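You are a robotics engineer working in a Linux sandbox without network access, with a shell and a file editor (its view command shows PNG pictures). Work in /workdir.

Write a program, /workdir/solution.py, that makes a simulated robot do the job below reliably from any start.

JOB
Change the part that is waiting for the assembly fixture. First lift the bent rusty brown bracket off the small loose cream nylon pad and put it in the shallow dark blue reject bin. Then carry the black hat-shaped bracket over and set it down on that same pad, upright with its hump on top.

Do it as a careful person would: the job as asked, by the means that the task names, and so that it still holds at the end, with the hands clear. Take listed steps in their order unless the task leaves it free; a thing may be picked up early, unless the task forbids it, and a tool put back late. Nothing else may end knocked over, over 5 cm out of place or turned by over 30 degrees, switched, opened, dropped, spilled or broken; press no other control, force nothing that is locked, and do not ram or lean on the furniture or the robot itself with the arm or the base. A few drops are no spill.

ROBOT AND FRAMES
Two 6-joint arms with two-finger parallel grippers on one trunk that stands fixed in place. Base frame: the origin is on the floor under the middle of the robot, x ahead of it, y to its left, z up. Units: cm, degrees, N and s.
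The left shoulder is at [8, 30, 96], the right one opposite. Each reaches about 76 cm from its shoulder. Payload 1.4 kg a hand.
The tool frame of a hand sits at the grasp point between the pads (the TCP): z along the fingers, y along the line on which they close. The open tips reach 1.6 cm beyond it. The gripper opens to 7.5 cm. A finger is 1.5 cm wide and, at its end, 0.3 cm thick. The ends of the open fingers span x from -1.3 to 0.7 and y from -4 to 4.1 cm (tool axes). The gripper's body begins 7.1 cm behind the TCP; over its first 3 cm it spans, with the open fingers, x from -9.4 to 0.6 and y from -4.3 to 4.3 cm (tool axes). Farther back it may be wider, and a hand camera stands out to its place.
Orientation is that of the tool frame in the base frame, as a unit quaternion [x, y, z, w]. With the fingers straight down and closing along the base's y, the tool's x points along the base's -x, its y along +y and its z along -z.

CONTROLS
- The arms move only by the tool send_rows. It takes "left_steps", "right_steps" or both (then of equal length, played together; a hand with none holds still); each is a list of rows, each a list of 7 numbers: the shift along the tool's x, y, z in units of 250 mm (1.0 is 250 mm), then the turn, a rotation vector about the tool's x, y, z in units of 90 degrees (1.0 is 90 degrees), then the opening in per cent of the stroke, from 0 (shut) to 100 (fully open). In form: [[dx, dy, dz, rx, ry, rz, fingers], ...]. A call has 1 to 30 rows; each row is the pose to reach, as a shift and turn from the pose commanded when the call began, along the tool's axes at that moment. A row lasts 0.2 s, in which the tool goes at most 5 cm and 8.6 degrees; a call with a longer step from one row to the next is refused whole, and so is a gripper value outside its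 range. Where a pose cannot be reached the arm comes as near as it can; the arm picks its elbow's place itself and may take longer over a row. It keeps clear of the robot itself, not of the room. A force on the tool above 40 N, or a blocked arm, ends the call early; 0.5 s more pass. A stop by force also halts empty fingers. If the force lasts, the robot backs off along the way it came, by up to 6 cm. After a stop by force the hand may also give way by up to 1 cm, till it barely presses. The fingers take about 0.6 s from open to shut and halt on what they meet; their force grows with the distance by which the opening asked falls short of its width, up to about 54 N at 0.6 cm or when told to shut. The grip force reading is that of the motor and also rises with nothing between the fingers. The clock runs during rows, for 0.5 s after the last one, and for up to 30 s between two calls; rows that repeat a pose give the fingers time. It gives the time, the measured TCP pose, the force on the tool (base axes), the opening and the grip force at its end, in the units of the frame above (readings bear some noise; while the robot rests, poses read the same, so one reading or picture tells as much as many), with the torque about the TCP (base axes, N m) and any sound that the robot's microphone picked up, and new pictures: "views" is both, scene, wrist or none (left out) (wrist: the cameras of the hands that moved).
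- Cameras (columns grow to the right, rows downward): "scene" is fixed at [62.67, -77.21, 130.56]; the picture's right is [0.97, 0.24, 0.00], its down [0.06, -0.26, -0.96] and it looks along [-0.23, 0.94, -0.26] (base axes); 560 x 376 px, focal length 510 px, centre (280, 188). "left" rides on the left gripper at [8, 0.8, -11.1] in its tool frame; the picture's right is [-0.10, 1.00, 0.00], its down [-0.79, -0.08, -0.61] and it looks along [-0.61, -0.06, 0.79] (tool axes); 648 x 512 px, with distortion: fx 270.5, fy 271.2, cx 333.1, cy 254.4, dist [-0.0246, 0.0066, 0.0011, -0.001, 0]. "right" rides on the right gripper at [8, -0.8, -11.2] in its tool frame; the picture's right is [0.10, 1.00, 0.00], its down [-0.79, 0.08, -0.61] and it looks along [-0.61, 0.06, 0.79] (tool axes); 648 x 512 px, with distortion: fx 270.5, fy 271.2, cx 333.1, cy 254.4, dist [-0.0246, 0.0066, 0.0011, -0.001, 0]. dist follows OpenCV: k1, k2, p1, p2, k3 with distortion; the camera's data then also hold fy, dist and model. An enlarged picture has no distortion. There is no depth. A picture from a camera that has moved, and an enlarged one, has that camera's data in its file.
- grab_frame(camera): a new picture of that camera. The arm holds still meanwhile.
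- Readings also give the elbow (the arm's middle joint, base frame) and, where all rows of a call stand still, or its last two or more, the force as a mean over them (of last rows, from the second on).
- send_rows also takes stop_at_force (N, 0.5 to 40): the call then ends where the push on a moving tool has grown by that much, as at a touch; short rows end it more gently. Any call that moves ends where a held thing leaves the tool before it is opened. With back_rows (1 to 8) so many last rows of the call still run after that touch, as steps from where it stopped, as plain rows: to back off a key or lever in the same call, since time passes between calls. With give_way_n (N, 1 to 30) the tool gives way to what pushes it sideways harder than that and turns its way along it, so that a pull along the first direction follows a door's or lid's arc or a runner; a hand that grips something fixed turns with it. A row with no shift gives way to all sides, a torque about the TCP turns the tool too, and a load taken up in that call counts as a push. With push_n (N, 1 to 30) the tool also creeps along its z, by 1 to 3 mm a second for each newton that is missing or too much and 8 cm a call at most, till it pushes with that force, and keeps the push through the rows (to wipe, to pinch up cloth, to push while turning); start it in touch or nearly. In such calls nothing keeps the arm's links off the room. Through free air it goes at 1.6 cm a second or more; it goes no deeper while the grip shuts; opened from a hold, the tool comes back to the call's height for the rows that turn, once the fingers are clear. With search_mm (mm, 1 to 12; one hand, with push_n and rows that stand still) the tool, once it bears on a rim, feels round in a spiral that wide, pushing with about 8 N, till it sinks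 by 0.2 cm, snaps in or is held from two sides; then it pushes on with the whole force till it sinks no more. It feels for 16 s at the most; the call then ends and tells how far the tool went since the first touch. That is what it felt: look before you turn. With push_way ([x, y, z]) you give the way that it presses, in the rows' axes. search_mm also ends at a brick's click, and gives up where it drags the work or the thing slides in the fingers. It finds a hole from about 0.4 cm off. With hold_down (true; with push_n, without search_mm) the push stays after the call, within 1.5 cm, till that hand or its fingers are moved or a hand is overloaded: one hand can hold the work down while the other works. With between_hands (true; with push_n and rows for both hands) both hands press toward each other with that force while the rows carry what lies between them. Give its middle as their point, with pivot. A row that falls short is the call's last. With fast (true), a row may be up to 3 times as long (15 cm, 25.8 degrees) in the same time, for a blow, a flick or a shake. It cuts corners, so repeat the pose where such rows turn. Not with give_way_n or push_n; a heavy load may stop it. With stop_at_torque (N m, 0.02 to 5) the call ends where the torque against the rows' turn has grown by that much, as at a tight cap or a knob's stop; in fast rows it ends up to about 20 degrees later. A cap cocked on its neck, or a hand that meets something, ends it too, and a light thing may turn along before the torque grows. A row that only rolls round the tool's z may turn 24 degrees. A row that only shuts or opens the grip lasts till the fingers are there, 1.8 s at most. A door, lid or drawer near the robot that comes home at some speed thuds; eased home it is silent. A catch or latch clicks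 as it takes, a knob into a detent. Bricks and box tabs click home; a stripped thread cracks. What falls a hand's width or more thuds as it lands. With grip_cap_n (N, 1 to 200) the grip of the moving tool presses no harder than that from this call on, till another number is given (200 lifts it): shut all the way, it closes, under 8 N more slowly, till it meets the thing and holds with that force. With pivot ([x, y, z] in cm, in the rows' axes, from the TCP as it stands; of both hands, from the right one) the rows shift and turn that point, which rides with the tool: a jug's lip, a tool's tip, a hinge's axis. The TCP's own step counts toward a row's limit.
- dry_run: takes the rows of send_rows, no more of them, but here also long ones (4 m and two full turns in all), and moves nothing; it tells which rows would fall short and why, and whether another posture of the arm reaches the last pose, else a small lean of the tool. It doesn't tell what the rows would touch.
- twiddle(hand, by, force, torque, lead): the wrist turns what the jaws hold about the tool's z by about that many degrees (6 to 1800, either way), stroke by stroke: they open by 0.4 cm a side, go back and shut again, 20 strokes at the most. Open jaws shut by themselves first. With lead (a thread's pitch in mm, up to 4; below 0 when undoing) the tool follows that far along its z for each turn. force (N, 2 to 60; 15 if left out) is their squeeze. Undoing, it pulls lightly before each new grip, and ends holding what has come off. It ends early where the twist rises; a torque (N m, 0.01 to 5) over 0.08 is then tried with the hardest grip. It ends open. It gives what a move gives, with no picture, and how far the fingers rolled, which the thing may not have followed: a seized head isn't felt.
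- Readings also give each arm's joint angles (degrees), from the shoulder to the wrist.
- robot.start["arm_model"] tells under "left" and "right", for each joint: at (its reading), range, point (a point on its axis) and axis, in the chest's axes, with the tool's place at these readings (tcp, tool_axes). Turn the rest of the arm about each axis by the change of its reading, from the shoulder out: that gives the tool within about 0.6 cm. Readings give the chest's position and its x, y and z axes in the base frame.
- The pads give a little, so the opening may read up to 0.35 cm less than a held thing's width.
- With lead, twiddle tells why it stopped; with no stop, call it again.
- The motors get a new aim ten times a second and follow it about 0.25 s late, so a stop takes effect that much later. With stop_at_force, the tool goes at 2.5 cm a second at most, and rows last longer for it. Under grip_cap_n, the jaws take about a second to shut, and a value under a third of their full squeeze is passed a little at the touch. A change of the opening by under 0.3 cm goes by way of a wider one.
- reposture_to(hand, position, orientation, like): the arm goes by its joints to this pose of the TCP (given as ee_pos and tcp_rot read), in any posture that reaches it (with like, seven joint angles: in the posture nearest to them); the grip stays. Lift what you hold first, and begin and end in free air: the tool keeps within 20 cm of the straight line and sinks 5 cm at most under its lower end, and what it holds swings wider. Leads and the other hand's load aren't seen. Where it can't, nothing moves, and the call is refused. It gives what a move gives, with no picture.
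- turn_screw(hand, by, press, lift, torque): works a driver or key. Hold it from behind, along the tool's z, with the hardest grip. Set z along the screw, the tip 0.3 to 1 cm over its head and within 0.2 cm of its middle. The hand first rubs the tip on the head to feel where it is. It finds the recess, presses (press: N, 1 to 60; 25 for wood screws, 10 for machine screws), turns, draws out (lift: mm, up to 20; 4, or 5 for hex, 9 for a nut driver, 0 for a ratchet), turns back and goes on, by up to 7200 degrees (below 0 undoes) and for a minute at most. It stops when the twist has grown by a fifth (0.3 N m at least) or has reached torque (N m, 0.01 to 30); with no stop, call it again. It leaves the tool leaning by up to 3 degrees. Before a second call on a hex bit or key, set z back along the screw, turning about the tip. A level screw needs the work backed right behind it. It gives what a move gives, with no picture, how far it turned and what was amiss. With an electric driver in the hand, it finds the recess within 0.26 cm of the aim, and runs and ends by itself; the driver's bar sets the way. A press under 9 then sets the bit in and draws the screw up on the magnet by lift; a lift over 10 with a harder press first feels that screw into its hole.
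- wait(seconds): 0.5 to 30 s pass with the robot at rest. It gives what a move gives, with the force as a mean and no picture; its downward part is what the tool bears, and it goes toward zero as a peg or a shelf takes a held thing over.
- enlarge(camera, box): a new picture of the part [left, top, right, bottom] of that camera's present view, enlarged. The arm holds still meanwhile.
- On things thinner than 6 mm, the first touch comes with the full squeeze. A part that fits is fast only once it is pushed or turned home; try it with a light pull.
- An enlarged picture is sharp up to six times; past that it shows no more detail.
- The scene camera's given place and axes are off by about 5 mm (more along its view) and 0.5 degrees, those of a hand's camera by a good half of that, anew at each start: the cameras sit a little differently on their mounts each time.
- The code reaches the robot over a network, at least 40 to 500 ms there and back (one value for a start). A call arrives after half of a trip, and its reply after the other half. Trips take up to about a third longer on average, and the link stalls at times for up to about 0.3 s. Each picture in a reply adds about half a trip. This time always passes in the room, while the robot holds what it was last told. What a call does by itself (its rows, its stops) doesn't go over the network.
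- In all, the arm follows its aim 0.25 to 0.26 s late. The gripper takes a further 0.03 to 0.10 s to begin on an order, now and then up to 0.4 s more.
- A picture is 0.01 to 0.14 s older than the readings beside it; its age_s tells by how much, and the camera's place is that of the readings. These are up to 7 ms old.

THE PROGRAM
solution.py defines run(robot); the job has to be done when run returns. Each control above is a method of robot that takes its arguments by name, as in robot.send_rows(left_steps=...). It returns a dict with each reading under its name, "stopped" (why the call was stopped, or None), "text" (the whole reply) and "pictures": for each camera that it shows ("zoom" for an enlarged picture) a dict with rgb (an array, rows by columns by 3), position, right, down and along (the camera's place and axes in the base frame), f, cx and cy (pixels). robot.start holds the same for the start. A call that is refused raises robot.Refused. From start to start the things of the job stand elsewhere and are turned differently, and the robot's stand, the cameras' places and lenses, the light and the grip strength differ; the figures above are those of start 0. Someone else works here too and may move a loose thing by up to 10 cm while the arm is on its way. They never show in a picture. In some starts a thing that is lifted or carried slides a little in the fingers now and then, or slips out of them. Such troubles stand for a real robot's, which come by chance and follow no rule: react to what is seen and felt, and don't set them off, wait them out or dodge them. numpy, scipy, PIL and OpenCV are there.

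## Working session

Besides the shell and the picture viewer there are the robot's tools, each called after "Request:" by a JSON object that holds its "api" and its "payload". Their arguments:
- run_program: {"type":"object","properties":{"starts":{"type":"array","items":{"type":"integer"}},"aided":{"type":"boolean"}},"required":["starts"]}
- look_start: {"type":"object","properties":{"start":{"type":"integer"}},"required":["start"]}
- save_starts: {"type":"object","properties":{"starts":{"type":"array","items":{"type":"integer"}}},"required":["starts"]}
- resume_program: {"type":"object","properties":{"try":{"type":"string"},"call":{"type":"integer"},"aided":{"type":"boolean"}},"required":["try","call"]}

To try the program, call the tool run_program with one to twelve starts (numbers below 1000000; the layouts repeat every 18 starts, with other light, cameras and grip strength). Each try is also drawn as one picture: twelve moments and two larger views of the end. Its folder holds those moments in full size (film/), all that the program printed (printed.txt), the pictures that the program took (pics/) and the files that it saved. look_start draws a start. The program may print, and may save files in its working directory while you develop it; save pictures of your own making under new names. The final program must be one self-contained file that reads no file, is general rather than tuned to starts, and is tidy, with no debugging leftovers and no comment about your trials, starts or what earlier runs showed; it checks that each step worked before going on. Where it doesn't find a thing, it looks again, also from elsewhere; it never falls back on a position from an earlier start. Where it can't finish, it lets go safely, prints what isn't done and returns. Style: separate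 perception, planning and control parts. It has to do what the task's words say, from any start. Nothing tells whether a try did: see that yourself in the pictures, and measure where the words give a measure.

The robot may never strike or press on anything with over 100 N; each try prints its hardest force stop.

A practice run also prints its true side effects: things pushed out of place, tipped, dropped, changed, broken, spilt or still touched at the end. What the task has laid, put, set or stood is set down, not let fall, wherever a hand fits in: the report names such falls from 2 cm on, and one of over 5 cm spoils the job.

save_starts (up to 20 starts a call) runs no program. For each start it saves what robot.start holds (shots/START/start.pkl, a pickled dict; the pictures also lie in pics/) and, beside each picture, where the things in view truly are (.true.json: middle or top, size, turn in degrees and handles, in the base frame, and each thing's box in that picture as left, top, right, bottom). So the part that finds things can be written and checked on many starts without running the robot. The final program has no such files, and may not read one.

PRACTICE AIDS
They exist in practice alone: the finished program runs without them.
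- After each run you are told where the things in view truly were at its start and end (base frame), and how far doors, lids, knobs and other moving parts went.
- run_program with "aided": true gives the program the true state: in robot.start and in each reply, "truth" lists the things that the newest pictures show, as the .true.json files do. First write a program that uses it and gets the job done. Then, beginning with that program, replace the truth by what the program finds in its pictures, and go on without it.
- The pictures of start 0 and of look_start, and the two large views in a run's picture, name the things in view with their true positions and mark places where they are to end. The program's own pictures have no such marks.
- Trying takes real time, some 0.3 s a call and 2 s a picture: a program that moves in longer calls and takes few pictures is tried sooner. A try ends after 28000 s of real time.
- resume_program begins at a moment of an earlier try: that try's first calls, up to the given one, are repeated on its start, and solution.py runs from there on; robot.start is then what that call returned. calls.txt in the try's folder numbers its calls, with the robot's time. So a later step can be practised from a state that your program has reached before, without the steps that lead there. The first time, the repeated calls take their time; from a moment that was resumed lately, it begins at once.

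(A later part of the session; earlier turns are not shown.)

```bash
cd /workdir && cat dev/p3_search.py dev/p4_state.py
```

```text
def white_balance(rgb):
    """Gains that take a camera's colour cast out of its pictures; most of the room is grey."""
    pixels = rgb[(rgb.max(-1) > np.percentile(rgb, 25)) & (rgb.max(-1) <= np.percentile(rgb, 90))] + 1.0
    return np.median(pixels.mean(1, keepdims=True) / pixels, axis=0) if len(pixels) else np.ones(3)


def rustiness(rgb):
    return 10 * (rgb[..., 0] - rgb[..., 1]) / (rgb[..., 0] + rgb[..., 1] + 20)


def blueness(rgb):
    return 8 * (rgb[..., 2] - rgb[..., 0]) / (rgb[..., 2] + rgb[..., 0] + 20)


def darkness(rgb):
    return -2.5 * np.log(rgb.max(-1) + 10)


def creaminess(rgb):
    return 2.5 * np.log(rgb[..., 1] + 10) + 12 * (rgb[..., 1] - rgb[..., 2]) / (rgb[..., 1] + rgb[..., 2] + 20)


# A kind of thing: its cue is the measure of colour that sets it off from the table, its rests are the
# ways it can lie, it looks the same again after a turn by its period, its proof is the support
# that a sighting needs to tell it from the things round it, and its hues are the range of its cue.
Kind = namedtuple("Kind", "name shape cue rests period proof hues", defaults=((0,), 180, CLEAR, (-np.inf, np.inf)))
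BRACKET_RESTS = (0, 180, 90, -90)
RUSTY = Kind("rusty bracket", bracket_shape(1.1, [-3.6]), rustiness, BRACKET_RESTS, 360, proof=0.63, hues=(1.2, 2.3))
HAT = Kind("hat bracket", bracket_shape(0.0, [-3.6, 3.6]), darkness, BRACKET_RESTS, proof=CERTAIN)
PAD = Kind("pad", pad_shape(), creaminess, proof=CERTAIN)
BIN = Kind("reject bin", bin_shape(), blueness, proof=PLAUSIBLE)
BIN_WALLS = Shape(bin_walls(BIN_LIP, BIN_HEIGHT / 2))
PALM = Shape([box((-12, 1.2), (-7, 7), (-5, -20))])


def lowest(kind, frame):
    return apply(frame, kind.shape.corners)[..., 2].min(-1)


def resting(kind, frame, height=TABLE_Z):
    """The pose raised or lowered until the thing touches a level surface."""
    return raised(frame, height - lowest(kind, frame))


def levelled(kind, frame, within):
    """The pose set exactly on the nearest of the thing's rests, if that is no more than `within` away."""
    up = max((frame[:3, :3] @ turn("x", rest)[2, :3] for rest in kind.rests), key=lambda axis: axis[2])
    return swung(frame, up, UP, frame[:3, 3]) if up[2] > np.cos(np.radians(within)) else frame


def likely_spots(view, kind, area, count, blockers=()):
    """The points of an area of the table where a patch of the thing's colour and size stands out most."""
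    radius, height = kind.shape.radius, -lowest(kind, np.eye(4))
    grid = area + (0, 0, height + 0.4)
    grid = grid[view.shows(view.project(grid), 4)]
    for other, place in blockers:
        local = apply(inverse(place), np.vstack([view.eye, grid]))
        grid = grid[~other.blocks(local[0], local[1:])]
    if not len(grid):
        return []
    circle = np.array([(np.cos(a), np.sin(a), 0) for a in np.radians(range(0, 360, 20))])
    rise = (unit((grid - view.eye) * (1, 1, 0)) @ circle.T)[..., None] * (0, 0, height)
    inner = kind.cue(view.colours(view.project(grid[:, None] + 0.25 * radius * circle)))
    outer = kind.cue(view.colours(view.project(grid[:, None] + 1.2 * radius * circle + rise)))
    score = np.clip(inner - np.percentile(outer, 65, axis=1)[:, None], -0.5, 2).mean(1)
    spots = []
    while len(spots) < count and score.max() > 0.25:
        spots.append(grid[score.argmax()])
        score[np.linalg.norm(grid - spots[-1], axis=1) < 1.1 * radius] = 0
    return spots


def match_outlines(view, kind, guesses, reach, blockers=()):
    """Swing each guess up to `reach` (cm) about the eye, and nearer or farther, to where its outline matches best.

    Gives (score, pose) for each, the best first. A match counts for less if only some sides have an edge.
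    """
    middle, scale = guesses[0][:3, 3], 30 / kind.shape.radius
    slide = int(reach * scale) + 1
    patch = view.facing(middle, scale, slide + 50)
    down, across = np.gradient(kind.cue(patch.rgb))
    strength, direction = np.tanh(np.hypot(across, down) / 0.12), np.arctan2(down, across)
    responses = np.array([strength * np.maximum(np.cos(direction - k * np.pi / 8), 0) ** 6 for k in range(16)])
    windows = np.lib.stride_tricks.sliding_window_view(responses, (2 * slide + 1,) * 2, axis=(1, 2))
    stretches = np.exp(np.arange(-2, 3) * min(0.4 * reach / patch.depth(middle), 0.07))

    def scores(pixels, ways):
        cells = np.clip(np.rint(pixels).astype(int) - slide, 0, windows.shape[1] - 1)
        quarters = [part.mean(0) for part in np.array_split(windows[ways, cells[:, 1], cells[:, 0]], 4)]
        return np.mean(quarters, axis=0) - 0.7 * np.std(quarters, axis=0)

    matches = []
    for guess in guesses:
        points, pixels, normals, outline = visible_edges(patch, kind.shape, guess, blockers)
        ways = np.rint(np.arctan2(normals[:, 1], normals[:, 0]) * 8 / np.pi).astype(int) % 16
        used = sorted(np.flatnonzero(outline & view.shows(view.project(points))), key=ways.__getitem__)
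        if len(used) < 8:
            continue
        table = np.array([scores(patch.centre + (pixels[used] - patch.centre) / stretch, ways[used])
                          for stretch in stretches])
        size, row, column = np.unravel_index(table.argmax(), table.shape)
        farther = shift(*(middle - view.eye) * (stretches[size] - 1)) @ guess
        toward = patch.ray(patch.centre + (column - slide, row - slide))
        matches.append((table.max(), swung(farther, middle - view.eye, toward, view.eye)))
    return sorted(matches, key=lambda match: -match[0])


def best_of(sightings):
    return max(sightings, key=lambda sighting: sighting.support + sighting.detail + min(sighting.seen, 0.5))


def best_fit(view, kind, guesses, reach, spread, blockers=(), tries=3):
    """The best supported sighting that any of the guesses leads to."""
    starts = [start for _, start in match_outlines(view, kind, guesses, reach, blockers)[:tries]]
    return best_of(fit_edges(view, kind.shape, start, spread, kind.cue, blockers, 0.045 * kind.shape.radius)
                   for start in [guesses[0], *starts])


def lying_at(kind, spot, step, rests):
    """Poses of a thing at a spot of the table: on each of the given rests, turned in steps."""
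    attitudes = [turn("x", rest) for rest in rests]
    if kind is RUSTY and 0 in rests:
        attitudes.append(turn("y", -10))
    return [resting(kind, shift(*spot) @ turn("z", yaw) @ attitude)
            for attitude in attitudes for yaw in range(0, kind.period, step)]


def ranked_spots(view, kind, area, rests, blockers=()):
    """Likely spots in a wide picture, ordered by how well the thing's outline matches there."""
    ranked = []
    for spot in likely_spots(view, kind, area, 20, blockers):
        matches = match_outlines(view, kind, lying_at(kind, spot, 20, rests), 0.7 * kind.shape.radius)
        if matches:
            score, frame = matches[0]
            ranked.append((score, view.behind(frame[:3, 3], resting(kind, frame)[2, 3])))
    spots = []
    for _, spot in sorted(ranked, key=lambda item: -item[0]):
        if all(np.linalg.norm(spot - other) > 0.5 * kind.shape.radius for other in spots):
            spots.append(spot)
    return spots


def identify(view, kind, spot, rests, blockers=()):
    """Find how a thing lies near a spot, on one of the given rests."""
    sway = 10 if len(kind.rests) > 1 else 1
    spread, sightings = (1, 1, 1, sway, sway, 10), []
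    for rest in rests:
        found = best_fit(view, kind, lying_at(kind, spot, 10, [rest]), 0.6 * kind.shape.radius, spread, blockers, 6)
        sightings += [found, track(view, kind, found.pose, 0.5, blockers, sway)]
    return best_of(sightings)


def track(view, kind, guess, reach, blockers=(), sway=5):
    """Find a thing that lies about as guessed, up to `reach` away."""
    lean = min(np.degrees(0.7 * reach / view.depth(guess[:3, 3])), 10)
    turns = [(0, 0, 0), (0, 0, -6), (0, 0, 6), (lean, 0, 0), (-lean, 0, 0), (0, lean, 0), (0, -lean, 0)]
    guesses = [displaced(guess, np.array((0, 0, 0, *angles))) for angles in turns]
    return best_fit(view, kind, guesses, reach, (1, 1, 1, sway, sway, 6), blockers)


def pushed_to(view, kind, known, blockers):
    """A sighting of a thing that has been pushed along the table; None unless it clearly is in another place."""
    def fit(start, leeway, slack):
        return fit_edges(view, kind.shape, start, (leeway, leeway, 0.02, 0.02, 0.02, leeway), kind.cue, blockers, slack)

    stayed = fit(known, 0.02, 0.1)
    if shown(stayed):
        return None
    sightings = []
    for x, y, yaw in box((-7, 0, 7), (-7, 0, 7), [0]) + box([0], [0], (-24, -12, 12, 24)):
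        guess = displaced(known, np.array((x, y, 0, 0, 0, yaw)))
        for _, match in match_outlines(view, kind, [guess], 5, blockers):
            sightings.append(fit(pose(guess[:3, :3], view.behind(match[:3, 3], known[2, 3])), 4, 1.0))
    found = best_of([stayed, *(sighting for sighting in sightings if sighting.seen > 0.4)])
    better = shown(found, max(stayed.support + 0.2, PLAUSIBLE))
    return found if better and level_distance(found.pose, known) > 1.5 else None


def colour_match(view, kind, frame, blockers):
    """How well (0 to 1) that which lies just inside a thing's outline has its colour."""
    _, pixels, normals, outline = visible_edges(view, kind.shape, frame, blockers)
    if not outline.any():
        return 0.0
    inside = (pixels + 0.4 * view.scale(frame[:3, 3]) * normals)[None, outline]
    hue = np.median(kind.cue(view.colours(inside)))
    return max(1 - abs(hue - np.clip(hue, *kind.hues)), 0.0)


def finger_offset(view, gap):
    """Where a view in the tool frame shows the fingers, against where they should be; None if unclear."""
    fingers = Kind("fingers", finger_shape(gap), darkness)
    matches = match_outlines(view, fingers, [np.eye(4)], 0.6)
    starts = [shift(*start[:3, 3] + view.frame[:3, 2] * far) for _, start in matches for far in (0, -0.3, 0.3)]
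    found = best_of(fit_edges(view, fingers.shape, start, (0.3, 0.3, 0.3, 0.05, 0.05, 0.05), darkness, slack=0.4)
                    for start in [np.eye(4), *starts])
    return found.pose if found.support > 0.5 else None


class Tool:
    """Where a hand is: its readings, corrected by what its camera has shown of their error.

    The error is a drift in position and a twist that stays with the arm while the wrist rolls.
    """

    def __init__(self, start, side):
        self.side, self.model = side, start["arm_model"][side]
        self.chest = pose(np.transpose(start["chest axes"]), start["chest position"])
        self.roll_sense = np.sign(np.dot(self.model["axis"][-1], self.model["tool_axes"][2]))
        self.twist, self.drift = np.eye(4), np.eye(4)
        self.held, self.grip, self.roll = None, None, 0.0
        self.read(start)

    def read(self, reply):
        rotation = Rotation.from_quat(reply[f"{self.side}_tcp_rot"]).as_matrix()
        self.reading = pose(rotation, reply[f"{self.side}_ee_pos"])
        self.gap, self.angles = reply[f"{self.side}_finger_gap"], reply[f"{self.side}_joint angles"]
        roll = self.roll_sense * self.angles[-1]
        self.twist = turn("z", self.roll - roll) @ self.twist @ turn("z", roll - self.roll)
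        self.roll = roll

    @property
    def frame(self):
        return self.drift @ self.reading @ self.twist

    @property
    def load(self):
        """The pose of the held thing; the grip is the tool's pose in that thing's frame."""
        return self.frame @ inverse(self.grip)

    def bodies(self):
        """Rough shapes, each with its pose, of the arm, its hand and what that holds."""
        arm = arm_shape(self.model, self.angles)
        hand = Shape([swollen(part, 1.0) for part in hand_parts(self.gap)])
        return [(arm, self.chest), (hand, self.frame)] + ([(self.held.shape, self.load)] if self.held else [])

    def as_read(self, frames):
        return inverse(self.drift) @ frames @ inverse(self.twist)

    def align(self, seen, known):
        """Correct the hand's pose by a thing seen from it; gives the thing's pose, or None if they don't agree.

        A difference too large for an error of the readings means that the thing has slid. Then only its slope
        and its height tell about the hand.
        """
        relative = inverse(self.frame) @ seen
        upright = swung(self.frame, seen[:3, :3] @ known[2, :3], UP, self.frame[:3, 3])
        slid = raised(upright, known[2, 3] - (upright @ relative)[2, 3])
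        for frame, most in ((known @ inverse(relative), (2.5, 10)), (slid, (3.2, 14))):
            if np.less(separation(self.reading, frame), most).all():
                self.twist = pose(self.reading[:3, :3].T @ frame[:3, :3], 0)
                self.drift = shift(*(frame - self.reading)[:3, 3])
                return frame @ relative
        return None


class Camera:
    """The scene camera, whose view the arms may block, and what it shares with those on the hands."""

    def __init__(self, robot, name, tools=()):
        self.robot, self.name, self.tools = robot, name, tools
        self.wide = View(robot.start["pictures"][name])
        self.place, self.gains = self.wide.frame, white_balance(self.wide.rgb)

    @property
    def frame(self):
        return self.place

    def blockers(self):
        return [body for tool in self.tools for body in tool.bodies()]

    def view(self, picture):
        return View({**picture, "rgb": picture["rgb"] * self.gains}, self.frame)

    def grab(self):
        return self.view(self.robot.grab_frame(camera=self.name)["pictures"][self.name])

    def zoom(self, point, radius):
        """An enlarged view of what lies within a radius of a point."""
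        self.wide.frame = self.frame
        size = self.wide.size
        extent = size * np.clip(2 * radius * self.wide.scale(point) / size.mean(), 1 / 6, 0.95)
        corner = np.clip(self.wide.project(point) - extent / 2, 0, size - extent)
        reply = self.robot.enlarge(camera=self.name, box=[int(v) for v in (*corner, *(corner + extent))])
        return self.view(reply["pictures"]["zoom"])


class HandCamera(Camera):
    """A camera on a hand; it learns how it sits on its mount from where it sees the fingers."""

    SLIDES = ((0, 0), (0.25, 0.5), (0.5, 0), (0.9, 0.4), (0.6, 1.0), (1.1, 1.3))
    SWIVELS = (0, -9, 9, -18, 18)

    def __init__(self, robot, tool):
        super().__init__(robot, tool.side)
        self.tool = tool
        self.mount = inverse(tool.reading) @ self.place
        self.offsets = []

    @property
    def frame(self):
        error = np.median(self.offsets, axis=0) if self.offsets else np.zeros(3)
        return self.tool.frame @ shift(*-error) @ self.mount

    def blockers(self):
        tool = self.tool
        hand = [(finger_shape(tool.gap, 0.12), tool.frame), (PALM, tool.frame)]
        return hand + [(tool.held.shape, tool.load)] if tool.held else hand

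    def view(self, picture):
        self.tool.reading = camera_frame(picture) @ inverse(self.mount)
        fingers_free = not self.tool.held and self.tool.gap > 5.7 and self.tool.frame[2, 3] > TABLE_Z + 3.8
        if fingers_free and "dist" not in picture:
            found = finger_offset(View(picture, self.mount), self.tool.gap)
            if found is not None:
                self.offsets.append(found[:3, 3])
        if self.tool.held:
            self.regauge(View(picture, inverse(self.tool.frame) @ self.frame))
        return super().view(picture)

    def regauge(self, view):
        """Measure, by a view in the tool frame, how the held thing sits; a slide has to fit clearly better."""
        kind, before = self.tool.held, inverse(self.tool.grip)
        fingers = [(finger_shape(self.tool.gap, 0.12), np.eye(4))]

        def fit(start, sway, slack):
            return fit_edges(view, kind.shape, start, (1, 1, 1, sway, sway, sway), kind.cue, fingers, slack)

        found = fit(before, 5, 0.05)
        for swivel, (x, z) in product(self.SWIVELS, self.SLIDES):
            if found.detail > 0.72:
                break
            slid = fit(displaced(before, np.array((x, 0, z, 0, swivel, 0))), 0.1, 0.25)
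            if slid.detail > found.detail + 0.08:
                found = fit(slid.pose, 5, 0.05)
        if min(found.detail, found.seen) > PLAUSIBLE:
            self.tool.grip = inverse(found.pose)


def box_distance(local, half):
    """Distance of points from a box round the origin; negative inside it."""
    beyond = np.array([np.abs(local[..., axis]) - size for axis, size in enumerate(half)])
    return np.sqrt(np.square(np.maximum(beyond, 0)).sum(0)) + np.minimum(beyond.max(0), 0)


class Bench:
    """Where the things were last seen. The fixture begins at x = back, a little behind the pad."""

    DEPTH = 22.0
    FIXTURE_TOP = TABLE_Z + 17

    def __init__(self):
        self.poses = {}
        self.handled, self.fallen = set(), {RUSTY: False, HAT: False}
        self.back = None

    def untouched(self, kind):
        """Whether this is the rusty bracket before it is first taken up: the thing from which the pad is known."""
        return kind is RUSTY and kind not in self.handled

    def local(self, kind, points):
        return apply(inverse(self.poses[kind]), points)

    def bin_outline(self, points):
        """Level distance of points from the bin's mouth; negative inside it."""
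        return box_distance(self.local(BIN, points)[..., :2], np.array([BIN_WIDTH, BIN_LENGTH]) / 2 - 1.2) - 1.2

    def over_bin(self, frame):
        return BIN in self.poses and self.bin_outline([frame[:3, 3]])[0] < 0

    def in_bin(self, frame):
        return self.over_bin(frame) and frame[2, 3] < TABLE_Z + BIN_HEIGHT - 3

    def area(self, kind):
        """The points of the table where a thing could be."""
        anywhere = self.back is None or self.untouched(kind)
        xs = np.arange(26.0, 82) if anywhere else np.arange(self.back - self.DEPTH - 2, self.back + 4)
        grid = np.array(box(xs, np.arange(-62.0, 72), [TABLE_Z]))
        return grid[self.bin_outline(grid) > 0] if kind in (HAT, PAD) else grid

    def rests(self, kind):
        """The ways a thing may lie: upright, until the robot has had it in hand."""
        return kind.rests if kind in self.handled else kind.rests[:1]

    def blockers(self, *but):
        return [(BIN_WALLS if kind is BIN else kind.shape, frame) for kind, frame in self.poses.items()
                if kind not in but]

    def grounded(self, kind, frame, within):
        """The pose levelled and set on the surface that bears the thing there."""
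        frame, surface = levelled(kind, frame, within), TABLE_Z
        if kind in (RUSTY, HAT) and self.in_bin(frame):
            surface += BIN_FLOOR
        elif kind in (RUSTY, HAT) and PAD in self.poses and np.abs(frame[2, :3]).max() > 0.9999:
            surface += PAD_HEIGHT * (level_distance(frame, self.poses[PAD]) < 2.7)
        return resting(kind, frame, surface)

    def distance(self, kind, points):
        """Distance of points from a thing; from the bin, that from its walls and the space under its lip."""
        if kind is not BIN:
            low, high = kind.shape.corners.min(0), kind.shape.corners.max(0)
            return box_distance(self.local(kind, points) - (low + high) / 2, (high - low) / 2)
        outline, above = self.bin_outline(points), points[..., 2] - TABLE_Z - BIN_HEIGHT
        beside = np.maximum(outline - BIN_LIP, BIN_TAPER * np.minimum(above, 0) / BIN_HEIGHT - 0.4 - outline)
        return np.hypot(np.maximum(beside, 0), np.maximum(above, 0)) + np.minimum(np.maximum(beside, above), 0)

    def fixture_distance(self, points):
        """Distance of points from the fixture, which leaves some room round each small thing."""
        room = np.maximum(self.back - points[..., 0], points[..., 2] - self.FIXTURE_TOP)
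        for kind, frame in self.poses.items():
            if kind is not BIN and not self.in_bin(frame):
                room = np.maximum(room, -box_distance(points[..., :2] - frame[:2, 3], np.array([8, 12])))
        return room


def weighted_support(view, kind, found, blockers):
    """A sighting counts for less if it is of only part of the thing or of the wrong colour.

    The room is full of outlines like a bracket's, so more of that has to show, and of the hat its inner edges too.
    """
    support = 0.3 * found.support + 0.82 * found.detail if kind is HAT else found.support
    share = (0.25 if kind in (RUSTY, HAT) else 0.38) + 0.8 * found.seen
    return support * min(share, 1) * colour_match(view, kind, found.pose, blockers)


def search(camera, bench, kind):
    """Look for a thing in all that a camera sees of the table."""
    view, best, rests, area = camera.grab(), Sighting(None), bench.rests(kind), bench.area(kind)
    blockers = camera.blockers() + bench.blockers(kind, PAD)

    def in_area(point):
        return np.linalg.norm((area - point)[:, :2], axis=1).min() < 4

    for spot in list(filter(in_area, ranked_spots(view, kind, area, rests, blockers)))[:5]:
        close = camera.zoom(spot, 1.8 * kind.shape.radius)
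        found = identify(close, kind, spot, rests, blockers)
        support = weighted_support(close, kind, found, blockers)
        if support > best.support and in_area(found.pose[:3, 3]) and abs(lowest(kind, found.pose) - TABLE_Z) < 3.5:
            best = found._replace(support=support)
        if best.support > CERTAIN:
            break
    return best


def pad_under(rusty):
    """Where the pad is while the rusty bracket sits astride it."""
    yaw = np.degrees(np.arctan2(rusty[1, 0], rusty[0, 0]))
    return resting(PAD, shift(*rusty[:3, 3]) @ turn("z", yaw) @ shift(x=0.2) @ turn("z", 90))
```

```bash
cd /workdir && cat dev/p7_job.py
```

```text
# ======================================================================================
# The job
# ======================================================================================

class Job:
    ATTEMPTS = 14

    def __init__(self, robot):
        self.bench = Bench()
        self.hands = [Hand(robot, side, self.bench) for side in SIDES]
        self.scene = Camera(robot, "scene", [hand.tool for hand in self.hands])
        self.arms = [hand.arm for hand in self.hands]
        self.hand = self.hands[0]
        self.bin_in_scene = None

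    def use(self, hand):
        """Give the work to one hand; the other keeps out of its way."""
        if hand is not self.hand:
            self.hand.go_home()
        self.hand = hand
        return hand

    def note(self, kind, found, camera):
        """Enter where a thing was seen. If it may lie aslant, only a slope that the camera leaves in doubt is removed.

        Until it is moved, the rusty bracket sits aslant on the pad, hides it and so tells where it is.
        """
        bench, untouched, doubt = self.bench, self.bench.untouched(kind), 45
        if untouched or kind in bench.handled:
            propped = untouched or level_distance(bench.poses[PAD], found.pose) < 7
            doubt = 5 if camera is self.scene else 7 if propped else 14
        bench.poses[kind] = bench.grounded(kind, found.pose, doubt)
        if untouched and (PAD not in bench.poses or tilt(bench.poses[kind]) > 1):
            bench.poses[PAD] = pad_under(bench.poses[kind])
            bench.back = bench.poses[PAD][0, 3] + 3
        if kind is BIN:
            self.bin_in_scene = found.pose

    def look_from_above(self, point):
        """Bring a hand camera to where it sees a point of the table; False if none can get there."""
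        hands = [self.hand] if self.hand.tool.held else self.hands
        frames, costs = zip(*(viewpoint(hand.arm, self.bench, np.array([*point, TABLE_Z + 1.5])) for hand in hands))
        best = np.argmin(costs)
        if np.isfinite(costs[best]):
            self.use(hands[best]).travel(frames[best])
        return np.isfinite(costs[best])

    def locate(self, kind):
        """Find a thing, from one lookout after another; None stands for the scene camera.

        A doubtful sighting tells where to look next. A thing that was lost has to show in a hand camera,
        where a weaker sighting will do if it is at a place where the thing was proven to be.
        """
        bench, lost, hints = self.bench, kind in self.bench.poses, []
        proven = [bench.poses[kind]] if lost else []
        lookouts = [bench.poses[kind][:2, 3], None, bench.poses[BIN][:2, 3]] if lost else [None]
        lookouts += [((bench.back or 56) - 10, y) for y in (-15, -38, 8, 30, -27, -3, 50)]
        while lookouts:
            point = lookouts.pop(0)
            if point is None and not self.hand.tool.held:
                self.hand.go_home()
            if point is not None and not self.look_from_above(point):
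                continue
            camera = self.scene if point is None else self.hand.camera
            found = search(camera, bench, kind)
            if found.support > kind.proof:
                proven.append(found.pose)
            if found.support > kind.proof - 0.1 and near(found, proven) and not (lost and point is None):
                return self.note(kind, found, camera)
            if found.support > kind.proof - 0.25 and not near(found, hints):
                hints.append(found.pose)
                lookouts.insert(0 if point is None else 1, found.pose[:2, 3])
        raise GiveUp(f"no camera finds the {kind.name}")

    def survey(self):
        """Find all the things. The rusty bracket tells where to seek the hat, so it is checked if that fails."""
        for hand in self.hands:
            hand.stand_by()
        self.locate(BIN)
        self.locate(RUSTY)
        try:
            self.locate(HAT)
        except GiveUp:
            self.locate(RUSTY)
            self.locate(HAT)

    def follow_bin(self):
        """Check with the scene camera whether the bin has left its place, and if so note the new one; True if so."""
        view = self.scene.zoom(self.bin_in_scene[:3, 3], 1.8 * BIN.shape.radius)
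        found = pushed_to(view, BIN, self.bin_in_scene, self.scene.blockers())
        if found:
            self.note(BIN, found, self.scene)
        return bool(found)

    def glance(self, kind, reach):
        """Look with the hand camera where a thing should be."""
        camera, known = self.hand.camera, self.bench.poses[kind]
        view = camera.grab() if kind is BIN else camera.zoom((known[:3, 3] + self.hand.tool.frame[:3, 3]) / 2, 10)
        return track(view, kind, known, reach, camera.blockers() + self.bench.blockers(kind))

    def sight(self, kind, reach):
        """Bring the hand and a thing near it into agreement; False if its camera doesn't show the thing."""
        found = self.glance(kind, reach)
        clear = shown(found, CERTAIN if kind is PAD else CLEAR)
        frame = self.hand.tool.align(found.pose, self.bench.poses[kind]) if clear else None
        if frame is not None:
            self.bench.poses[kind] = frame
        return frame is not None

    def pick(self, part, target):
        """Take a part up, looking at it anew at each stage of the way down."""
        hand, bench = self.hand, self.bench

        def look(reach):
            if not self.sight(part, reach) and view_room(bench, hand.tool.frame, bench.poses[part][:3, 3]) > 0.5:
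                raise Setback(f"the {part.name} is not where it was")

        def choose():
            best = choose_grasp(hand.arm, bench, part, target)
            if best is None:
                raise Setback(f"the {hand.tool.side} hand has no grasp on the {part.name}")
            hand.opening = max(best.opening, OPENING)
            return best

        def above(height):
            return hand.arm.within_reach(backed_off(bench.poses[part] @ grasp.frame, height))

        def approach():
            if bench.in_bin(bench.poses[part]):
                hand.travel(raised(above(HOVER), BIN_HEIGHT - 2))
                self.sight(BIN, 3.5)
                hand.settle(above(HOVER), 0.5, 0.8)
            else:
                hand.travel(above(HOVER))
                self.follow_bin()
            look(4.0)

        grasp = choose()
        approach()
        grasp = choose()
        if not hand.is_at(above(HOVER), 2.5, 20):
            approach()
        hand.settle(above(HOVER - 1), 1.0, 2.0)
        hand.opening = grasp.opening
        hand.settle(above(2.9), 0.5, 0.8)
        look(2.0)
        hand.settle(above(2.4), 0.3, 1.2)
        for most_up in (0.3, 0.3, 0.55):
            hand.settle(above(0), 0.2, 0.15)
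            look(1.5)
            along, across, up = grasp_error(hand.tool.frame, above(0))
            if along < 0.7 and across < 0.4 and up < most_up:
                hand.seize(part, grasp)
                hand.lift(CARRY)
                hand.check_hold()
                return
            if max(along, across, up) > 1.2:
                break
        hand.arm.snags.append(above(0))
        raise Setback(f"the fingers did not get round the {part.name}")

    def aim(self, target):
        goal = choose_goal(self.hand.arm, self.bench, target)
        if not np.isfinite(goal.costs):
            raise Setback(f"the {self.hand.tool.held.name} cannot be set down as it is held")
        return goal

    def tool_at(self, goal, height):
        return raised(placed(self.bench, goal) @ self.hand.tool.grip, height)

    def carry(self, target):
        """Bring the held part over its target, as low as it can go, and give the goal there."""
        hand, base, height = self.hand, target.base, CARRY
        if base is BIN:
            goal, height = self.aim(target), BIN_HEIGHT + 2.5
            if not self.bench.in_bin(hand.tool.load):
                hand.move(drawn_out(hand.arm, self.bench))
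            elif way_room(hand.arm, self.bench, [hand.tool.frame, self.tool_at(goal, 2)]) > 0.8:
                return goal
        for _ in range(4):
            hand.travel(self.tool_at(self.aim(target), height))
            self.follow_bin()
            if base is None:
                hand.check_hold()
            elif not self.sight(base, 3.5) and base is PAD:
                if height > HOVER:
                    raise Setback("the pad is not where it was")
                height = HOVER + 0.5
                continue
            goal = self.aim(target)
            if hand.is_at(self.tool_at(goal, height), 3.5, 25):
                hand.settle(self.tool_at(goal, height), 0.8, 1.3)
                return goal
        raise Setback(f"the {hand.tool.held.name} did not come over its place")

    def place(self, target):
        """Set the held part down at a target, let go and check that it lies there."""
        hand, bench, part = self.hand, self.bench, self.hand.tool.held
        goal = self.carry(target)
        if goal.base is BIN and not bench.in_bin(hand.tool.load):
            hand.settle(self.tool_at(goal, 7), 0.6, 1.2)
            if self.follow_bin():
                raise Setback("the bin has moved")
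        hand.settle(self.tool_at(goal, 2), 0.4, 0.9)
        if goal.base is PAD:
            found = self.glance(PAD, 0.6)
            if found.seen > 0.15 and found.support < 0.3:
                raise Setback("the pad is not under the hat bracket")
        elif view_room(bench, hand.tool.frame, hand.tool.load[:3, 3]) > 1.5:
            hand.check_hold()
        if goal.base is not BIN:
            hand.settle(self.tool_at(goal, 1.5), 0.25, 1.5)
        if not hand.touch_down(self.tool_at(goal, 0)[2, 3], 0.9 if goal.base is PAD else 2.5):
            raise Setback(f"the {part.name} did not come to rest where it should")
        hand.let_go()
        hand.lift(BIN_HEIGHT + 2 if goal.base is BIN else HOVER)
        found = self.glance(part, 2.5)
        if not shown(found, CLEAR) and self.look_from_above(bench.poses[part][:2, 3]):
            found = self.glance(part, 3.5)
        if not shown(found, CLEAR):
            raise Setback(f"the {part.name} does not show where it was set down")
        self.note(part, found, self.hand.camera)

    def shed(self, part):
        """After a slip, empty the hand: a part that is still caught askew in it is let down where there is room."""
        hand, bench = self.hand, self.bench
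        if hand.shut(SOFT_GRIP, rows=15) > SHEET / 2:
            into_bin = part is RUSTY and bench.over_bin(hand.tool.frame)
            goal = self.aim(bin_target() if into_bin else table_target(bench, part))
            hand.travel(self.tool_at(goal, HOVER))
            hand.touch_down(self.tool_at(goal, 0)[2, 3], 1.0)
        hand.let_go()

    def back_off(self):
        """Raise the hand clear of the work; empty it first if its part has slipped."""
        hand = self.hand
        if hand.slipped:
            self.shed(hand.tool.held)
        height = 9 if hand.tool.held and not self.bench.over_bin(hand.tool.frame) else 14
        hand.lift(max(TABLE_Z + height - hand.tool.frame[2, 3], 0))

    def recover(self, part):
        """After a setback: get the hand clear and see anew where things are."""
        hand = self.hand
        self.back_off()
        self.follow_bin()
        if not hand.tool.held:
            hand.open(OPENING)
            self.locate(part)
        elif part is RUSTY:
            hand.check_hold()
        elif not self.sight(PAD, 3.5):
            self.locate(PAD)

    def arrived(self, part):
        if self.hand.tool.held:
            return False
        frame = self.bench.poses[part]
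        if part is RUSTY:
            return self.bench.in_bin(frame)
        centred = level_distance(frame, self.bench.poses[PAD]) < 1.3
        return centred and tilt(frame) < 1 and lowest(HAT, frame) > TABLE_Z + 1

    def advance(self, part, target):
        """Bring a part to its target, or to a stopover if that takes another hand or grasp; False if there's no way."""
        first = target
        if not self.hand.tool.held:
            self.follow_bin()
            plan = plan_pick(self.arms, self.bench, part, target)
            if plan is None:
                return False
            index, first = plan
            self.use(self.hands[index])
            self.pick(part, first)
            self.follow_bin()
        if not np.isfinite(choose_goal(self.hand.arm, self.bench, first).costs):
            first = stopover(self.arms, self.bench, part, target, part.rests)
        self.place(first)
        return True

    def bring(self, part, target):
        """Go on until a part has been set down at its target. One that has fallen is taken up again."""
        unsure = False
        for _ in range(self.ATTEMPTS):
            try:
                if unsure:
                    self.recover(part)
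                if self.arrived(part) and not self.bench.fallen[part]:
                    return
                advanced = self.advance(part, target)
                if unsure and not advanced:
                    break
                unsure = not advanced
            except Setback as setback:
                print(f"Looking again: {setback}.")
                unsure = True
        if not self.arrived(part):
            raise GiveUp(f"the hands cannot get the {part.name} to its place")
        if self.bench.fallen[part]:
            print(f"The {part.name} fell into its place and could not be taken up to be set down.")

    def withdraw(self):
        """Put down what a hand still holds, and get the hands clear."""
        hand = self.hand
        for _ in range(3):
            try:
                self.back_off()
                if hand.tool.held:
                    self.follow_bin()
                    self.place(table_target(self.bench, hand.tool.held))
                hand.go_home()
                return
            except Setback as setback:
                print(f"Withdrawing again: {setback}.")
        print("The hands may not be clear.")


def run(robot):
    job = Job(robot)
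    to_do = ["the rusty bracket is not in the reject bin", "the hat bracket is not on the pad"]
    try:
        job.survey()
        job.bring(RUSTY, bin_target())
        to_do.pop(0)
        job.bring(HAT, pad_target())
        print("Done: the rusty bracket is in the reject bin and the hat bracket stands on the pad.")
    except (GiveUp, Setback, robot.Refused) as reason:
        print(f"Not done: {' and '.join(to_do)} ({reason}).")
    job.withdraw()
```

```bash
cd /workdir && cat dev/p2_fit.py dev/p6_control.py dev/hooks.py
```

```text
# ======================================================================================
# Perception
# ======================================================================================

Sighting = namedtuple("Sighting", "pose support seen detail", defaults=(0.0, 0.0, 0.0))
CERTAIN, CLEAR, PLAUSIBLE = 0.8, 0.68, 0.5


def shown(found, support=PLAUSIBLE, seen=0.3):
    return found.support > support and found.seen > seen


def near(found, poses):
    return any(level_distance(found.pose, other) < 4 for other in poses)


class View:
    """An undistorted picture together with its camera."""

    def __init__(self, picture, frame=None, blur=0.9):
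        self.focal = np.array([picture["f"], picture.get("fy", picture["f"])], float)
        self.centre = np.array([picture["cx"], picture["cy"]], float) - 0.5
        rgb = np.ascontiguousarray(picture["rgb"], np.float32)
        if "dist" in picture:
            lens = np.diag([*self.focal, 1.0])
            lens[:2, 2] = self.centre
            rgb = cv2.undistort(rgb, lens, np.asarray(picture["dist"], float))
        self.rgb = cv2.GaussianBlur(rgb, (0, 0), blur)
        self.size = np.array(rgb.shape[1::-1])
        self.frame = camera_frame(picture) if frame is None else frame

    @property
    def eye(self):
        return self.frame[:3, 3]

    def project(self, points):
        local = (np.asarray(points) - self.eye) @ self.frame[:3, :3]
        return local[..., :2] / np.maximum(local[..., 2:], 0.5) * self.focal + self.centre

    def ray(self, pixel):
        """Direction through a pixel, scaled to a depth of one."""
        return self.frame[:3, :3] @ np.append((np.asarray(pixel) - self.centre) / self.focal, 1)

    def behind(self, point, height):
        """Where the line of sight through a point has the given height."""
        return self.eye + (point - self.eye) * (height - self.eye[2]) / (point[2] - self.eye[2])

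    def depth(self, point):
        return max((point - self.eye) @ self.frame[:3, 2], 0.5)

    def scale(self, point):
        """Pixels per cm at a point."""
        return self.focal[0] / self.depth(point)

    def shows(self, pixels, border=2):
        return ((pixels >= border) & (pixels < self.size - 1 - border)).all(-1)

    def colours(self, pixels):
        return cv2.remap(self.rgb, pixels.astype(np.float32), None, cv2.INTER_LINEAR,
                         borderMode=cv2.BORDER_REPLICATE)

    def facing(self, point, scale, half):
        """A small square view from the same eye straight at a point, with `scale` pixels per cm there."""
        sight = point - self.eye
        frame, focal = swung(self.frame, self.frame[:3, 2], sight, self.eye), scale * np.linalg.norm(sight)
        rays = np.dstack(np.meshgrid(np.arange(-half, half + 1), np.arange(-half, half + 1), focal))
        soft = copy(self)
        soft.rgb = cv2.GaussianBlur(self.rgb, (0, 0), np.clip(0.4 * self.focal[0] / focal - 0.4, 0.1, 5))
        rgb = soft.colours(self.project(apply(frame, rays)))
        return View({"rgb": rgb, "f": focal, "cx": half + 0.5, "cy": half + 0.5}, frame, 0.7)


def camera_frame(picture):
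    axes = np.column_stack([picture["right"], picture["down"], picture["along"]])
    return pose(Rotation.from_matrix(axes).as_matrix(), picture["position"])


def visible_edges(view, shape, frame, blockers=(), border=2):
    """The edge points that a view shows: places, pixels, picture normals and which lie on the outline.

    On the outline the normal points into the body.
    """
    eye = apply(inverse(frame), [view.eye])[0]
    keep = ~shape.blocks(eye, shape.points)
    points = apply(frame, shape.points)
    keep &= view.shows(view.project(points), border)
    for other, place in blockers:
        local = apply(inverse(place), np.vstack([view.eye, points]))
        keep &= ~other.blocks(local[0], local[1:])
    local, tangents, points = shape.points[keep], shape.tangents[keep], points[keep]
    aside = unit(np.cross(tangents, local - eye))
    ahead, behind = (shape.face.blocks(eye, eye + 4 * (local + step * aside - eye)) for step in (0.06, -0.005))
    back, fore = (shape.face.blocks(eye, eye + 4 * (local + step * aside - eye)) for step in (-0.06, 0.005))
    aside[back & ~fore] *= -1
    pixels = view.project(points)
    along = unit(view.project(points + 0.05 * tangents @ frame[:3, :3].T) - pixels)
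    inward = view.project(points + 0.05 * aside @ frame[:3, :3].T) - pixels
    normals = unit(inward - along * (inward * along).sum(1, keepdims=True))
    outline = (ahead & ~behind) | (back & ~fore)
    shown = outline | shape.sharp[keep]
    return points[shown], pixels[shown], normals[shown], outline[shown]


def edge_candidates(view, pixels, normals, outline, reach, cue):
    """Along each normal: where the picture has edges (pixels from the point) and how marked they are (0 to 1)."""
    steps = np.arange(-reach - 2, reach + 3.0)
    lines = pixels[:, None] + normals[:, None] * steps[:, None]
    along = (normals[:, ::-1] * (1, -1))[:, None]
    colour = np.mean([view.colours(lines + k * along) for k in (-3, -1.5, 0, 1.5, 3)], axis=0)
    change = (colour[:, 2:] - colour[:, :-2]) / 2
    size = np.linalg.norm(change, axis=-1)
    before, here, after = size[:, :-2], size[:, 1:-1], size[:, 2:]
    peak = (here > before) & (here >= after)
    places = steps[2:-2] + peak * (after - before) / np.maximum(2 * (2 * here - before - after), 1e-6)
    relative = (change / (colour[:, 1:-1] + 25))[:, 1:-1]
    contrast = relative.mean(-1) ** 2 + 16 * relative.var(-1)
    strength = peak * contrast / (contrast + 0.03 ** 2)
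    likeness = cue(colour[outline])
    strength[outline] *= np.clip(0.3 + 2.5 * (likeness[:, 4:] - likeness[:, :-4]), 0.15, 1)
    return places, strength


def fit_edges(view, shape, guess, spread, cue, blockers=(), slack=0.25):
    """Refine a pose until the model's edges lie on the picture's.

    `spread` is how far each of the six coordinates may stray from the guess and `slack` how far (cm)
    an edge may be from where the guess puts it. The sighting tells which share of the outline
    is in view (seen), which share of that has an edge under it (support), and the same of all edges (detail).
    """
    frame, stiffness = guess, np.diag(1 / np.square(np.asarray(spread, float)))
    scale = view.scale(guess[:3, 3])
    finest = max(0.8, 0.025 * scale)
    for blur in np.geomspace(max(slack * scale, 2.0), finest, 7):
        points, pixels, normals, outline = visible_edges(view, shape, frame, blockers)
        if outline.sum() < 8:
            return Sighting(guess)
        places, strength = edge_candidates(view, pixels, normals, outline, int(3 * blur + 2), cue)
        slopes = np.stack([((view.project(points + 0.01 * axis) - pixels) * normals).sum(1) / 0.01
                           for axis in np.eye(3)], axis=1)
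        slopes = np.hstack([slopes, np.radians(np.cross(points - frame[:3, 3], slopes))])
        strayed, step = offset(guess, frame), np.zeros(6)
        shares = np.where(outline, 1.0, 0.5 if shape.plain else 0.5 * finest / blur)
        for _ in range(6):
            weights = strength * np.exp(-0.5 * ((places - (slopes @ step)[:, None]) / blur) ** 2)
            total = weights.sum(1)
            targets = (weights * places).sum(1) / np.maximum(total, 1e-9)
            trust = total / (total + 0.3) * shares / blur ** 2
            step = np.linalg.solve((slopes.T * trust) @ slopes + stiffness,
                                   (slopes.T * trust) @ targets - stiffness @ strayed)
        frame = displaced(frame, step)
    matched = (strength * (np.abs(places - (slopes @ step)[:, None]) < 1.8 * finest)).max(1)
    whole = visible_edges(view, shape, frame, border=-np.inf)[3].sum()
    return Sighting(frame, matched[outline].mean(), outline.sum() / max(whole, 1), matched.mean())


# ======================================================================================
# Control
# ======================================================================================

TRAVEL_PACE, LIFTING_PACE, CAREFUL_PACE = (2.8, 6.0), (1.0, 3.0), (0.6, 3.0)
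GUARD_FORCE, SOFT_GRIP, FULL_GRIP = 24, 18, 200
FEELING_STEP, LIGHT_PRESS, FIRM_PRESS, JOINT_PLAY = 0.55, 0.4, 1.5, 1.2


class Setback(Exception):
    """A step went wrong; the job may go on after another look."""


class GiveUp(Exception):
    """The job cannot be finished."""


def paced(frames, pace):
    """A path cut into rows that start and end softly; pace is the most cm and degrees in a row."""
    steps = [offset(a, b) for a, b in zip(frames, frames[1:])]
    effort = np.cumsum([0] + [np.max(np.linalg.norm(step.reshape(2, 3), axis=1) / pace) + 1e-6 for step in steps])
    eased = (1 - np.cos(np.linspace(0, np.pi, int(np.pi / 2 * effort[-1]) + 3)[1:])) / 2
    marks = np.minimum(np.interp(eased * effort[-1], effort, range(len(frames))), len(steps) - 1e-6)
    return [displaced(frames[int(mark)], steps[int(mark)] * (mark % 1)) for mark in marks]


class Hand:
    """One arm with its gripper and camera."""

    def __init__(self, robot, side, bench):
        self.robot, self.bench = robot, bench
        self.tool = Tool(robot.start, side)
        self.camera = HandCamera(robot, self.tool)
        self.arm = Arm(self.tool)
        self.opening, self.least_gap = STROKE, None

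    @property
    def slipped(self):
        """Whether the fingers have shut further than the thing that they took up would let them."""
        return self.tool.held and not self.least_gap

    def send(self, readings, **options):
        """Play tool poses, as the robot reads them, as rows; gives the reason if it stopped early."""
        tool = self.tool
        steps = inverse(tool.reading) @ np.array(readings)
        turns = Rotation.from_matrix(steps[:, :3, :3]).as_rotvec(degrees=True)
        rows = np.column_stack([steps[:, :3, 3] / 25, turns / 90, np.full(len(steps), 100 * self.opening / STROKE)])
        try:
            reply = self.robot.send_rows(**{f"{tool.side}_steps": rows.tolist()}, **options)
        except self.robot.Refused as refusal:
            raise Setback(f"a move was refused ({refusal})") from None
        tool.read(reply)
        if self.least_gap and (tool.gap < self.least_gap or "left the tool" in (reply["stopped"] or "")):
            self.least_gap = None
            raise Setback(f"the {tool.held.name} has slipped")
        return reply["stopped"]

    def glide(self, end, pace, **options):
        """Go straight toward a pose; gives the reason if the robot stopped early."""
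        rows = self.tool.as_read(paced([self.tool.frame, *leg(self.arm, self.tool.frame, end)], pace))
        for first in range(0, len(rows), 30):
            stopped = self.send(rows[first:first + 30], **options)
            if stopped:
                return stopped
        return None

    def is_at(self, end, distance, angle):
        return np.less(separation(self.tool.frame, self.arm.within_reach(end)), (distance, angle)).all()

    def move(self, end, pace=TRAVEL_PACE):
        """Go straight to a pose through free air. If the hand ends far off, a second go has to bring it close."""
        if self.is_at(end, 1.2, 4):
            return
        for distance in (2.5, 1.5):
            stopped = self.glide(end, pace)
            if stopped:
                break
            if self.is_at(end, distance, 6):
                return
        self.arm.snags.append(end)
        raise Setback(f"the {self.tool.side} hand did not get through ({stopped or 'it fell short'})")

    def travel(self, end):
        """Go to a pose over and round whatever is in the way."""
        stations = route(self.arm, self.bench, end)
        if stations is None:
            raise Setback(f"the {self.tool.side} hand has no clear way")
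        for station in stations:
            self.move(station)

    def settle(self, end, tolerance, leeway=0.0):
        """Go slowly and straight to a pose, and make up for what the soft joints leave over.

        A small turn, and a difference in height within the leeway, are left as they are.
        """
        end, stops = self.arm.within_reach(end), 0

        def remainder():
            miss = offset(self.tool.frame, end)
            miss[2] *= abs(miss[2]) > leeway
            miss[3:] *= np.linalg.norm(miss[3:]) > 2.5
            return miss

        way, short = unit(remainder()[:3]), np.inf
        for share in (1.0, 0.8, 0.7, 0.7):
            if np.linalg.norm(remainder()) < tolerance:
                return
            aim = displaced(self.tool.frame, share * remainder())
            stops += bool(self.glide(aim, CAREFUL_PACE, stop_at_force=GUARD_FORCE))
            before, short = short, remainder()[:3] @ way
            if stops > 1 or (short > 3 and not stops) or (min(before, short) > 1.2 and before - short < 0.2):
                self.arm.snags.append(end)
                raise Setback(f"the {self.tool.side} hand has met something")

    def nudge(self, height):
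        """Raise the arm's aim by a little; gives how far the hand has followed."""
        start = self.tool.reading
        self.send([raised(start, height * share) for share in (0.5, 1, 1)])
        return self.tool.reading[2, 3] - start[2, 3]

    def touch_down(self, height, leeway):
        """Lower the hand till it stays behind its aim, then ease off; False if that is not near the given height.

        The higher up it stalls, the more firmly it presses, since the joints may merely stick.
        """
        above, pressed, play = self.tool.frame[2, 3] - height, 0.0, JOINT_PLAY
        while above > -leeway and pressed < play + np.clip(above + 0.2, LIGHT_PRESS, FIRM_PRESS):
            sunk = -self.nudge(-FEELING_STEP)
            above, pressed = above - sunk, pressed + FEELING_STEP - sunk
            if sunk > 0.4 * FEELING_STEP:
                pressed = play = 0.0
        risen = self.nudge(pressed)
        if risen > 0.4:
            self.nudge(-risen)
        return -leeway < above < max(leeway - 0.7, 1.2)

    def lift(self, height):
        """Go straight up; with a thing in hand, make up for what the soft joints leave over."""
        end = raised(self.tool.frame, height)
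        self.move(end, LIFTING_PACE)
        short = end[2, 3] - self.tool.frame[2, 3]
        if self.tool.held and short > 0.6:
            self.nudge(short)

    def shut(self, force, rows=5):
        """Shut the fingers as far as they go; gives their gap."""
        self.opening = 0.0
        self.send([self.tool.reading] * rows, grip_cap_n=force)
        return self.tool.gap

    def seize(self, kind, grasp):
        """Shut the fingers on a thing, which centres it between them, and check by their gap that they have it.

        Sloping faces get a soft grip, as a hard one may squeeze them out.
        """
        tool, planned = self.tool, inverse(grasp.frame)
        self.bench.handled.add(kind)
        if abs(self.shut(FULL_GRIP if firm(grasp) else SOFT_GRIP) - grasp.gap) > 0.6:
            self.open(grasp.opening)
            raise Setback(f"the fingers did not close on the {kind.name}")
        miss = offset(planned, inverse(tool.frame) @ self.bench.poses.pop(kind))
        tool.held, tool.grip = kind, inverse(displaced(planned, miss * (1, 0, 1, 0, 1, 0)))
        self.least_gap = grasp.gap - (0.5 if firm(grasp) else 1.2)

    def check_hold(self):
        """Take a close picture of the held thing, from which the camera measures how it sits."""
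        self.camera.zoom(self.tool.frame[:3, 3], 9)

    def let_go(self):
        """Open the fingers, and note the thing that they had as lying under them."""
        kind = self.tool.held
        self.bench.poses[kind] = self.bench.grounded(kind, self.tool.load, 45)
        self.bench.fallen[kind] = self.slipped
        self.open(release_opening(self.tool))

    def open(self, opening):
        self.tool.held, self.least_gap, self.opening = None, None, opening
        for _ in range(3):
            self.send([self.tool.reading] * 3)
            if self.tool.gap > opening - 0.4:
                return
        raise Setback(f"the {self.tool.side} fingers did not open")

    def stand_by(self):
        """Draw back from the table's edge and rise above it."""
        home = home_pose(self.arm)
        back = shift(x=min(home[0, 3] - self.tool.frame[0, 3], 0)) @ self.tool.frame
        for station in (back, raised(back, home[2, 3] - back[2, 3]), home):
            self.move(station)

    def go_home(self):
        if separation(self.tool.frame, home_pose(self.arm))[0] > 3:
            self.travel(home_pose(self.arm))


# ---- development hooks ----
import pickle, time, traceback, os
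np.set_printoptions(suppress=True, linewidth=200)
_tr=[None]; _tools={}; _n=[0]; _t=[0]; _p=[0]
def _log(*a):
    with open('log.txt','a') as f: print(f'[{_n[0]} {_t[0]:.0f}s]',*a,file=f)
def _hl(T):
    e=Rotation.from_matrix((T@DOWN)[:3,:3]).as_euler('ZXY',degrees=True); return f'{T[:3,3].round(1)} h{e[0]:.0f} r{e[1]:.0f} l{-e[2]:.0f}'
def _ob(T):
    return 'None' if T is None else f'{T[:3,3].round(1)} y{np.degrees(np.arctan2(T[1,0],T[0,0])):.0f} t{tilt(T):.0f}'
class _Rec:
    def __init__(s,robot): s._r=robot; s.start=robot.start; s.Refused=robot.Refused
    def __getattr__(s,name):
        def call(**kw):
            _n[0]+=1; r=getattr(s._r,name)(**kw); _t[0]=r.get('t',_t[0]); s.last=r; _tr[0]=r.get('truth')
            _p[0]+=len(r.get('pictures') or {})
            odd=[k for k in r if 'reach' in k or 'sound' in k or 'hear' in k]
            if odd: _log('   ODD',{k:r[k] for k in odd})
            return r
        return call
_send=Hand.send
def _s(self,frames,**o):
    _tools[self.tool.side]=self.tool; aim=self.tool.drift@frames[-1]@self.tool.twist
    try: return _send(self,frames,**o)
    finally:
        r=self.robot.last; e=offset(frames[-1],self.tool.reading)
        _log('    mv',self.tool.side[0],len(frames),_hl(aim),'err',e[:3].round(1),f'{np.linalg.norm(e[3:]):.0f} gap',self.tool.gap,'F',np.round(r.get(self.tool.side+'_wrist_force',0)),r.get('stopped') or '')
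Hand.send=_s
_depth=[0]
def _wrapfit(name):
    fn=globals()[name]
    def w(view,kind,guess,*a,**k):
        _depth[0]+=1
        try: f=fn(view,kind,guess,*a,**k)
        finally: _depth[0]-=1
        if not _depth[0]:
            d=offset(guess,f.pose) if name=='track' else None
            _log('  ',name,kind.name,_ob(f.pose),f's{f.support:.2f} v{f.seen:.2f}','' if d is None else f'd{d[:3].round(1)} {d[3:].round()}')
            with open('fits.pkl','ab') as fh:
                bl=[x for x in a if isinstance(x,list)]
                pickle.dump(dict(truth=_tr[0],tools={k:dict(reading=t.reading,frame=t.frame,grip=t.grip,held=t.held and t.held.name) for k,t in _tools.items()},n=_n[0],p=_p[0],name=name,kind=kind.name,frame=view.frame,guess=guess,pose=f.pose,support=f.support,seen=f.seen,args=[x for x in a if not isinstance(x,list)],blockers=[(s.solids,p) for s,p in (bl[0] if bl else [])]),fh)
        return f
    globals()[name]=w
_wrapfit('track'); _wrapfit('identify')
_fo=finger_offset
def finger_offset(v,g):
    F=_fo(v,g); _log('   fingers',g,None if F is None else F[:3,3].round(2)); return F
_al=Tool.align
def _a(s,seen,known):
    r=_al(s,seen,known); _log('   align',s.side[0],'FAIL' if r is None else 'same' if np.allclose(r,known,atol=1e-3) else 'SLID','drift',s.drift[:3,3].round(1),'twist',offset(np.eye(4),s.twist)[3:].round()); return r
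Tool.align=_a
_cg=choose_grasp
def choose_grasp(arm,b,part,t):
    g=_cg(arm,b,part,t)
    if g: T=b.poses[part]@g.frame; _log('GRASP',part.name,arm.tool.side,_hl(T),f'op{g.opening} c{g.cost:.1f} sp{arm.spare(T):.1f} rm{hand_room(b,T,part,g.opening):.1f}')
    return g
_go=choose_goal
def choose_goal(arm,b,t):
    g=_go(arm,b,t)
    if g.poses is not None: P=placed(b,g); T=P@arm.tool.grip; _log('GOAL',g.base and g.base.name,_hl(T),_ob(P),f'c{g.costs:.1f} sp{arm.spare(T):.1f} rm{hand_room(b,T,arm.tool.held,release_opening(arm.tool)):.1f}')
    return g
def _si(s,m): Exception.__init__(s,m); _log('SETBACK',m)
Setback.__init__=_si
_rg=HandCamera.regauge
def _r(self,view):
    t=self.tool; g=t.grip; _rg(self,view); d=offset(inverse(g),inverse(t.grip))
    f=fit_edges(view,t.held.shape,inverse(t.grip),(1e-3,)*6,t.held.cue,[(finger_shape(t.gap,.12),np.eye(4))],.05)
    _log('SLIDE' if np.linalg.norm(d[:3])>.3 or np.linalg.norm(d[3:])>5 or g is t.grip else '   hold',d[:3].round(2),d[3:].round(),f's{f.support:.2f} gap',t.gap,'tip',apply(t.grip,[(0.6,0,1.6)])[0].round(2))
    with open('fits.pkl','ab') as fh: pickle.dump(dict(n=_n[0],p=_p[0],name='hold',kind=t.held.name,frame=view.frame,guess=inverse(g),pose=inverse(t.grip),support=f.support,seen=f.seen,args=[t.gap,t.frame],blockers=[(finger_shape(t.gap,.12).solids,np.eye(4))]),fh)
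HandCamera.regauge=_r
_td=Hand.touch_down
def _tdn(s,h,l):
    r=_td(s,h,l); _log('TOUCH',r,f'above {s.tool.frame[2,3]-h:.2f} leeway {l}','load',_ob(s.tool.load)); return r
Hand.touch_down=_tdn
_run=run
def run(robot):
    try: _run(_Rec(robot)); _log('END')
    except Exception: _log(traceback.format_exc()); raise
```

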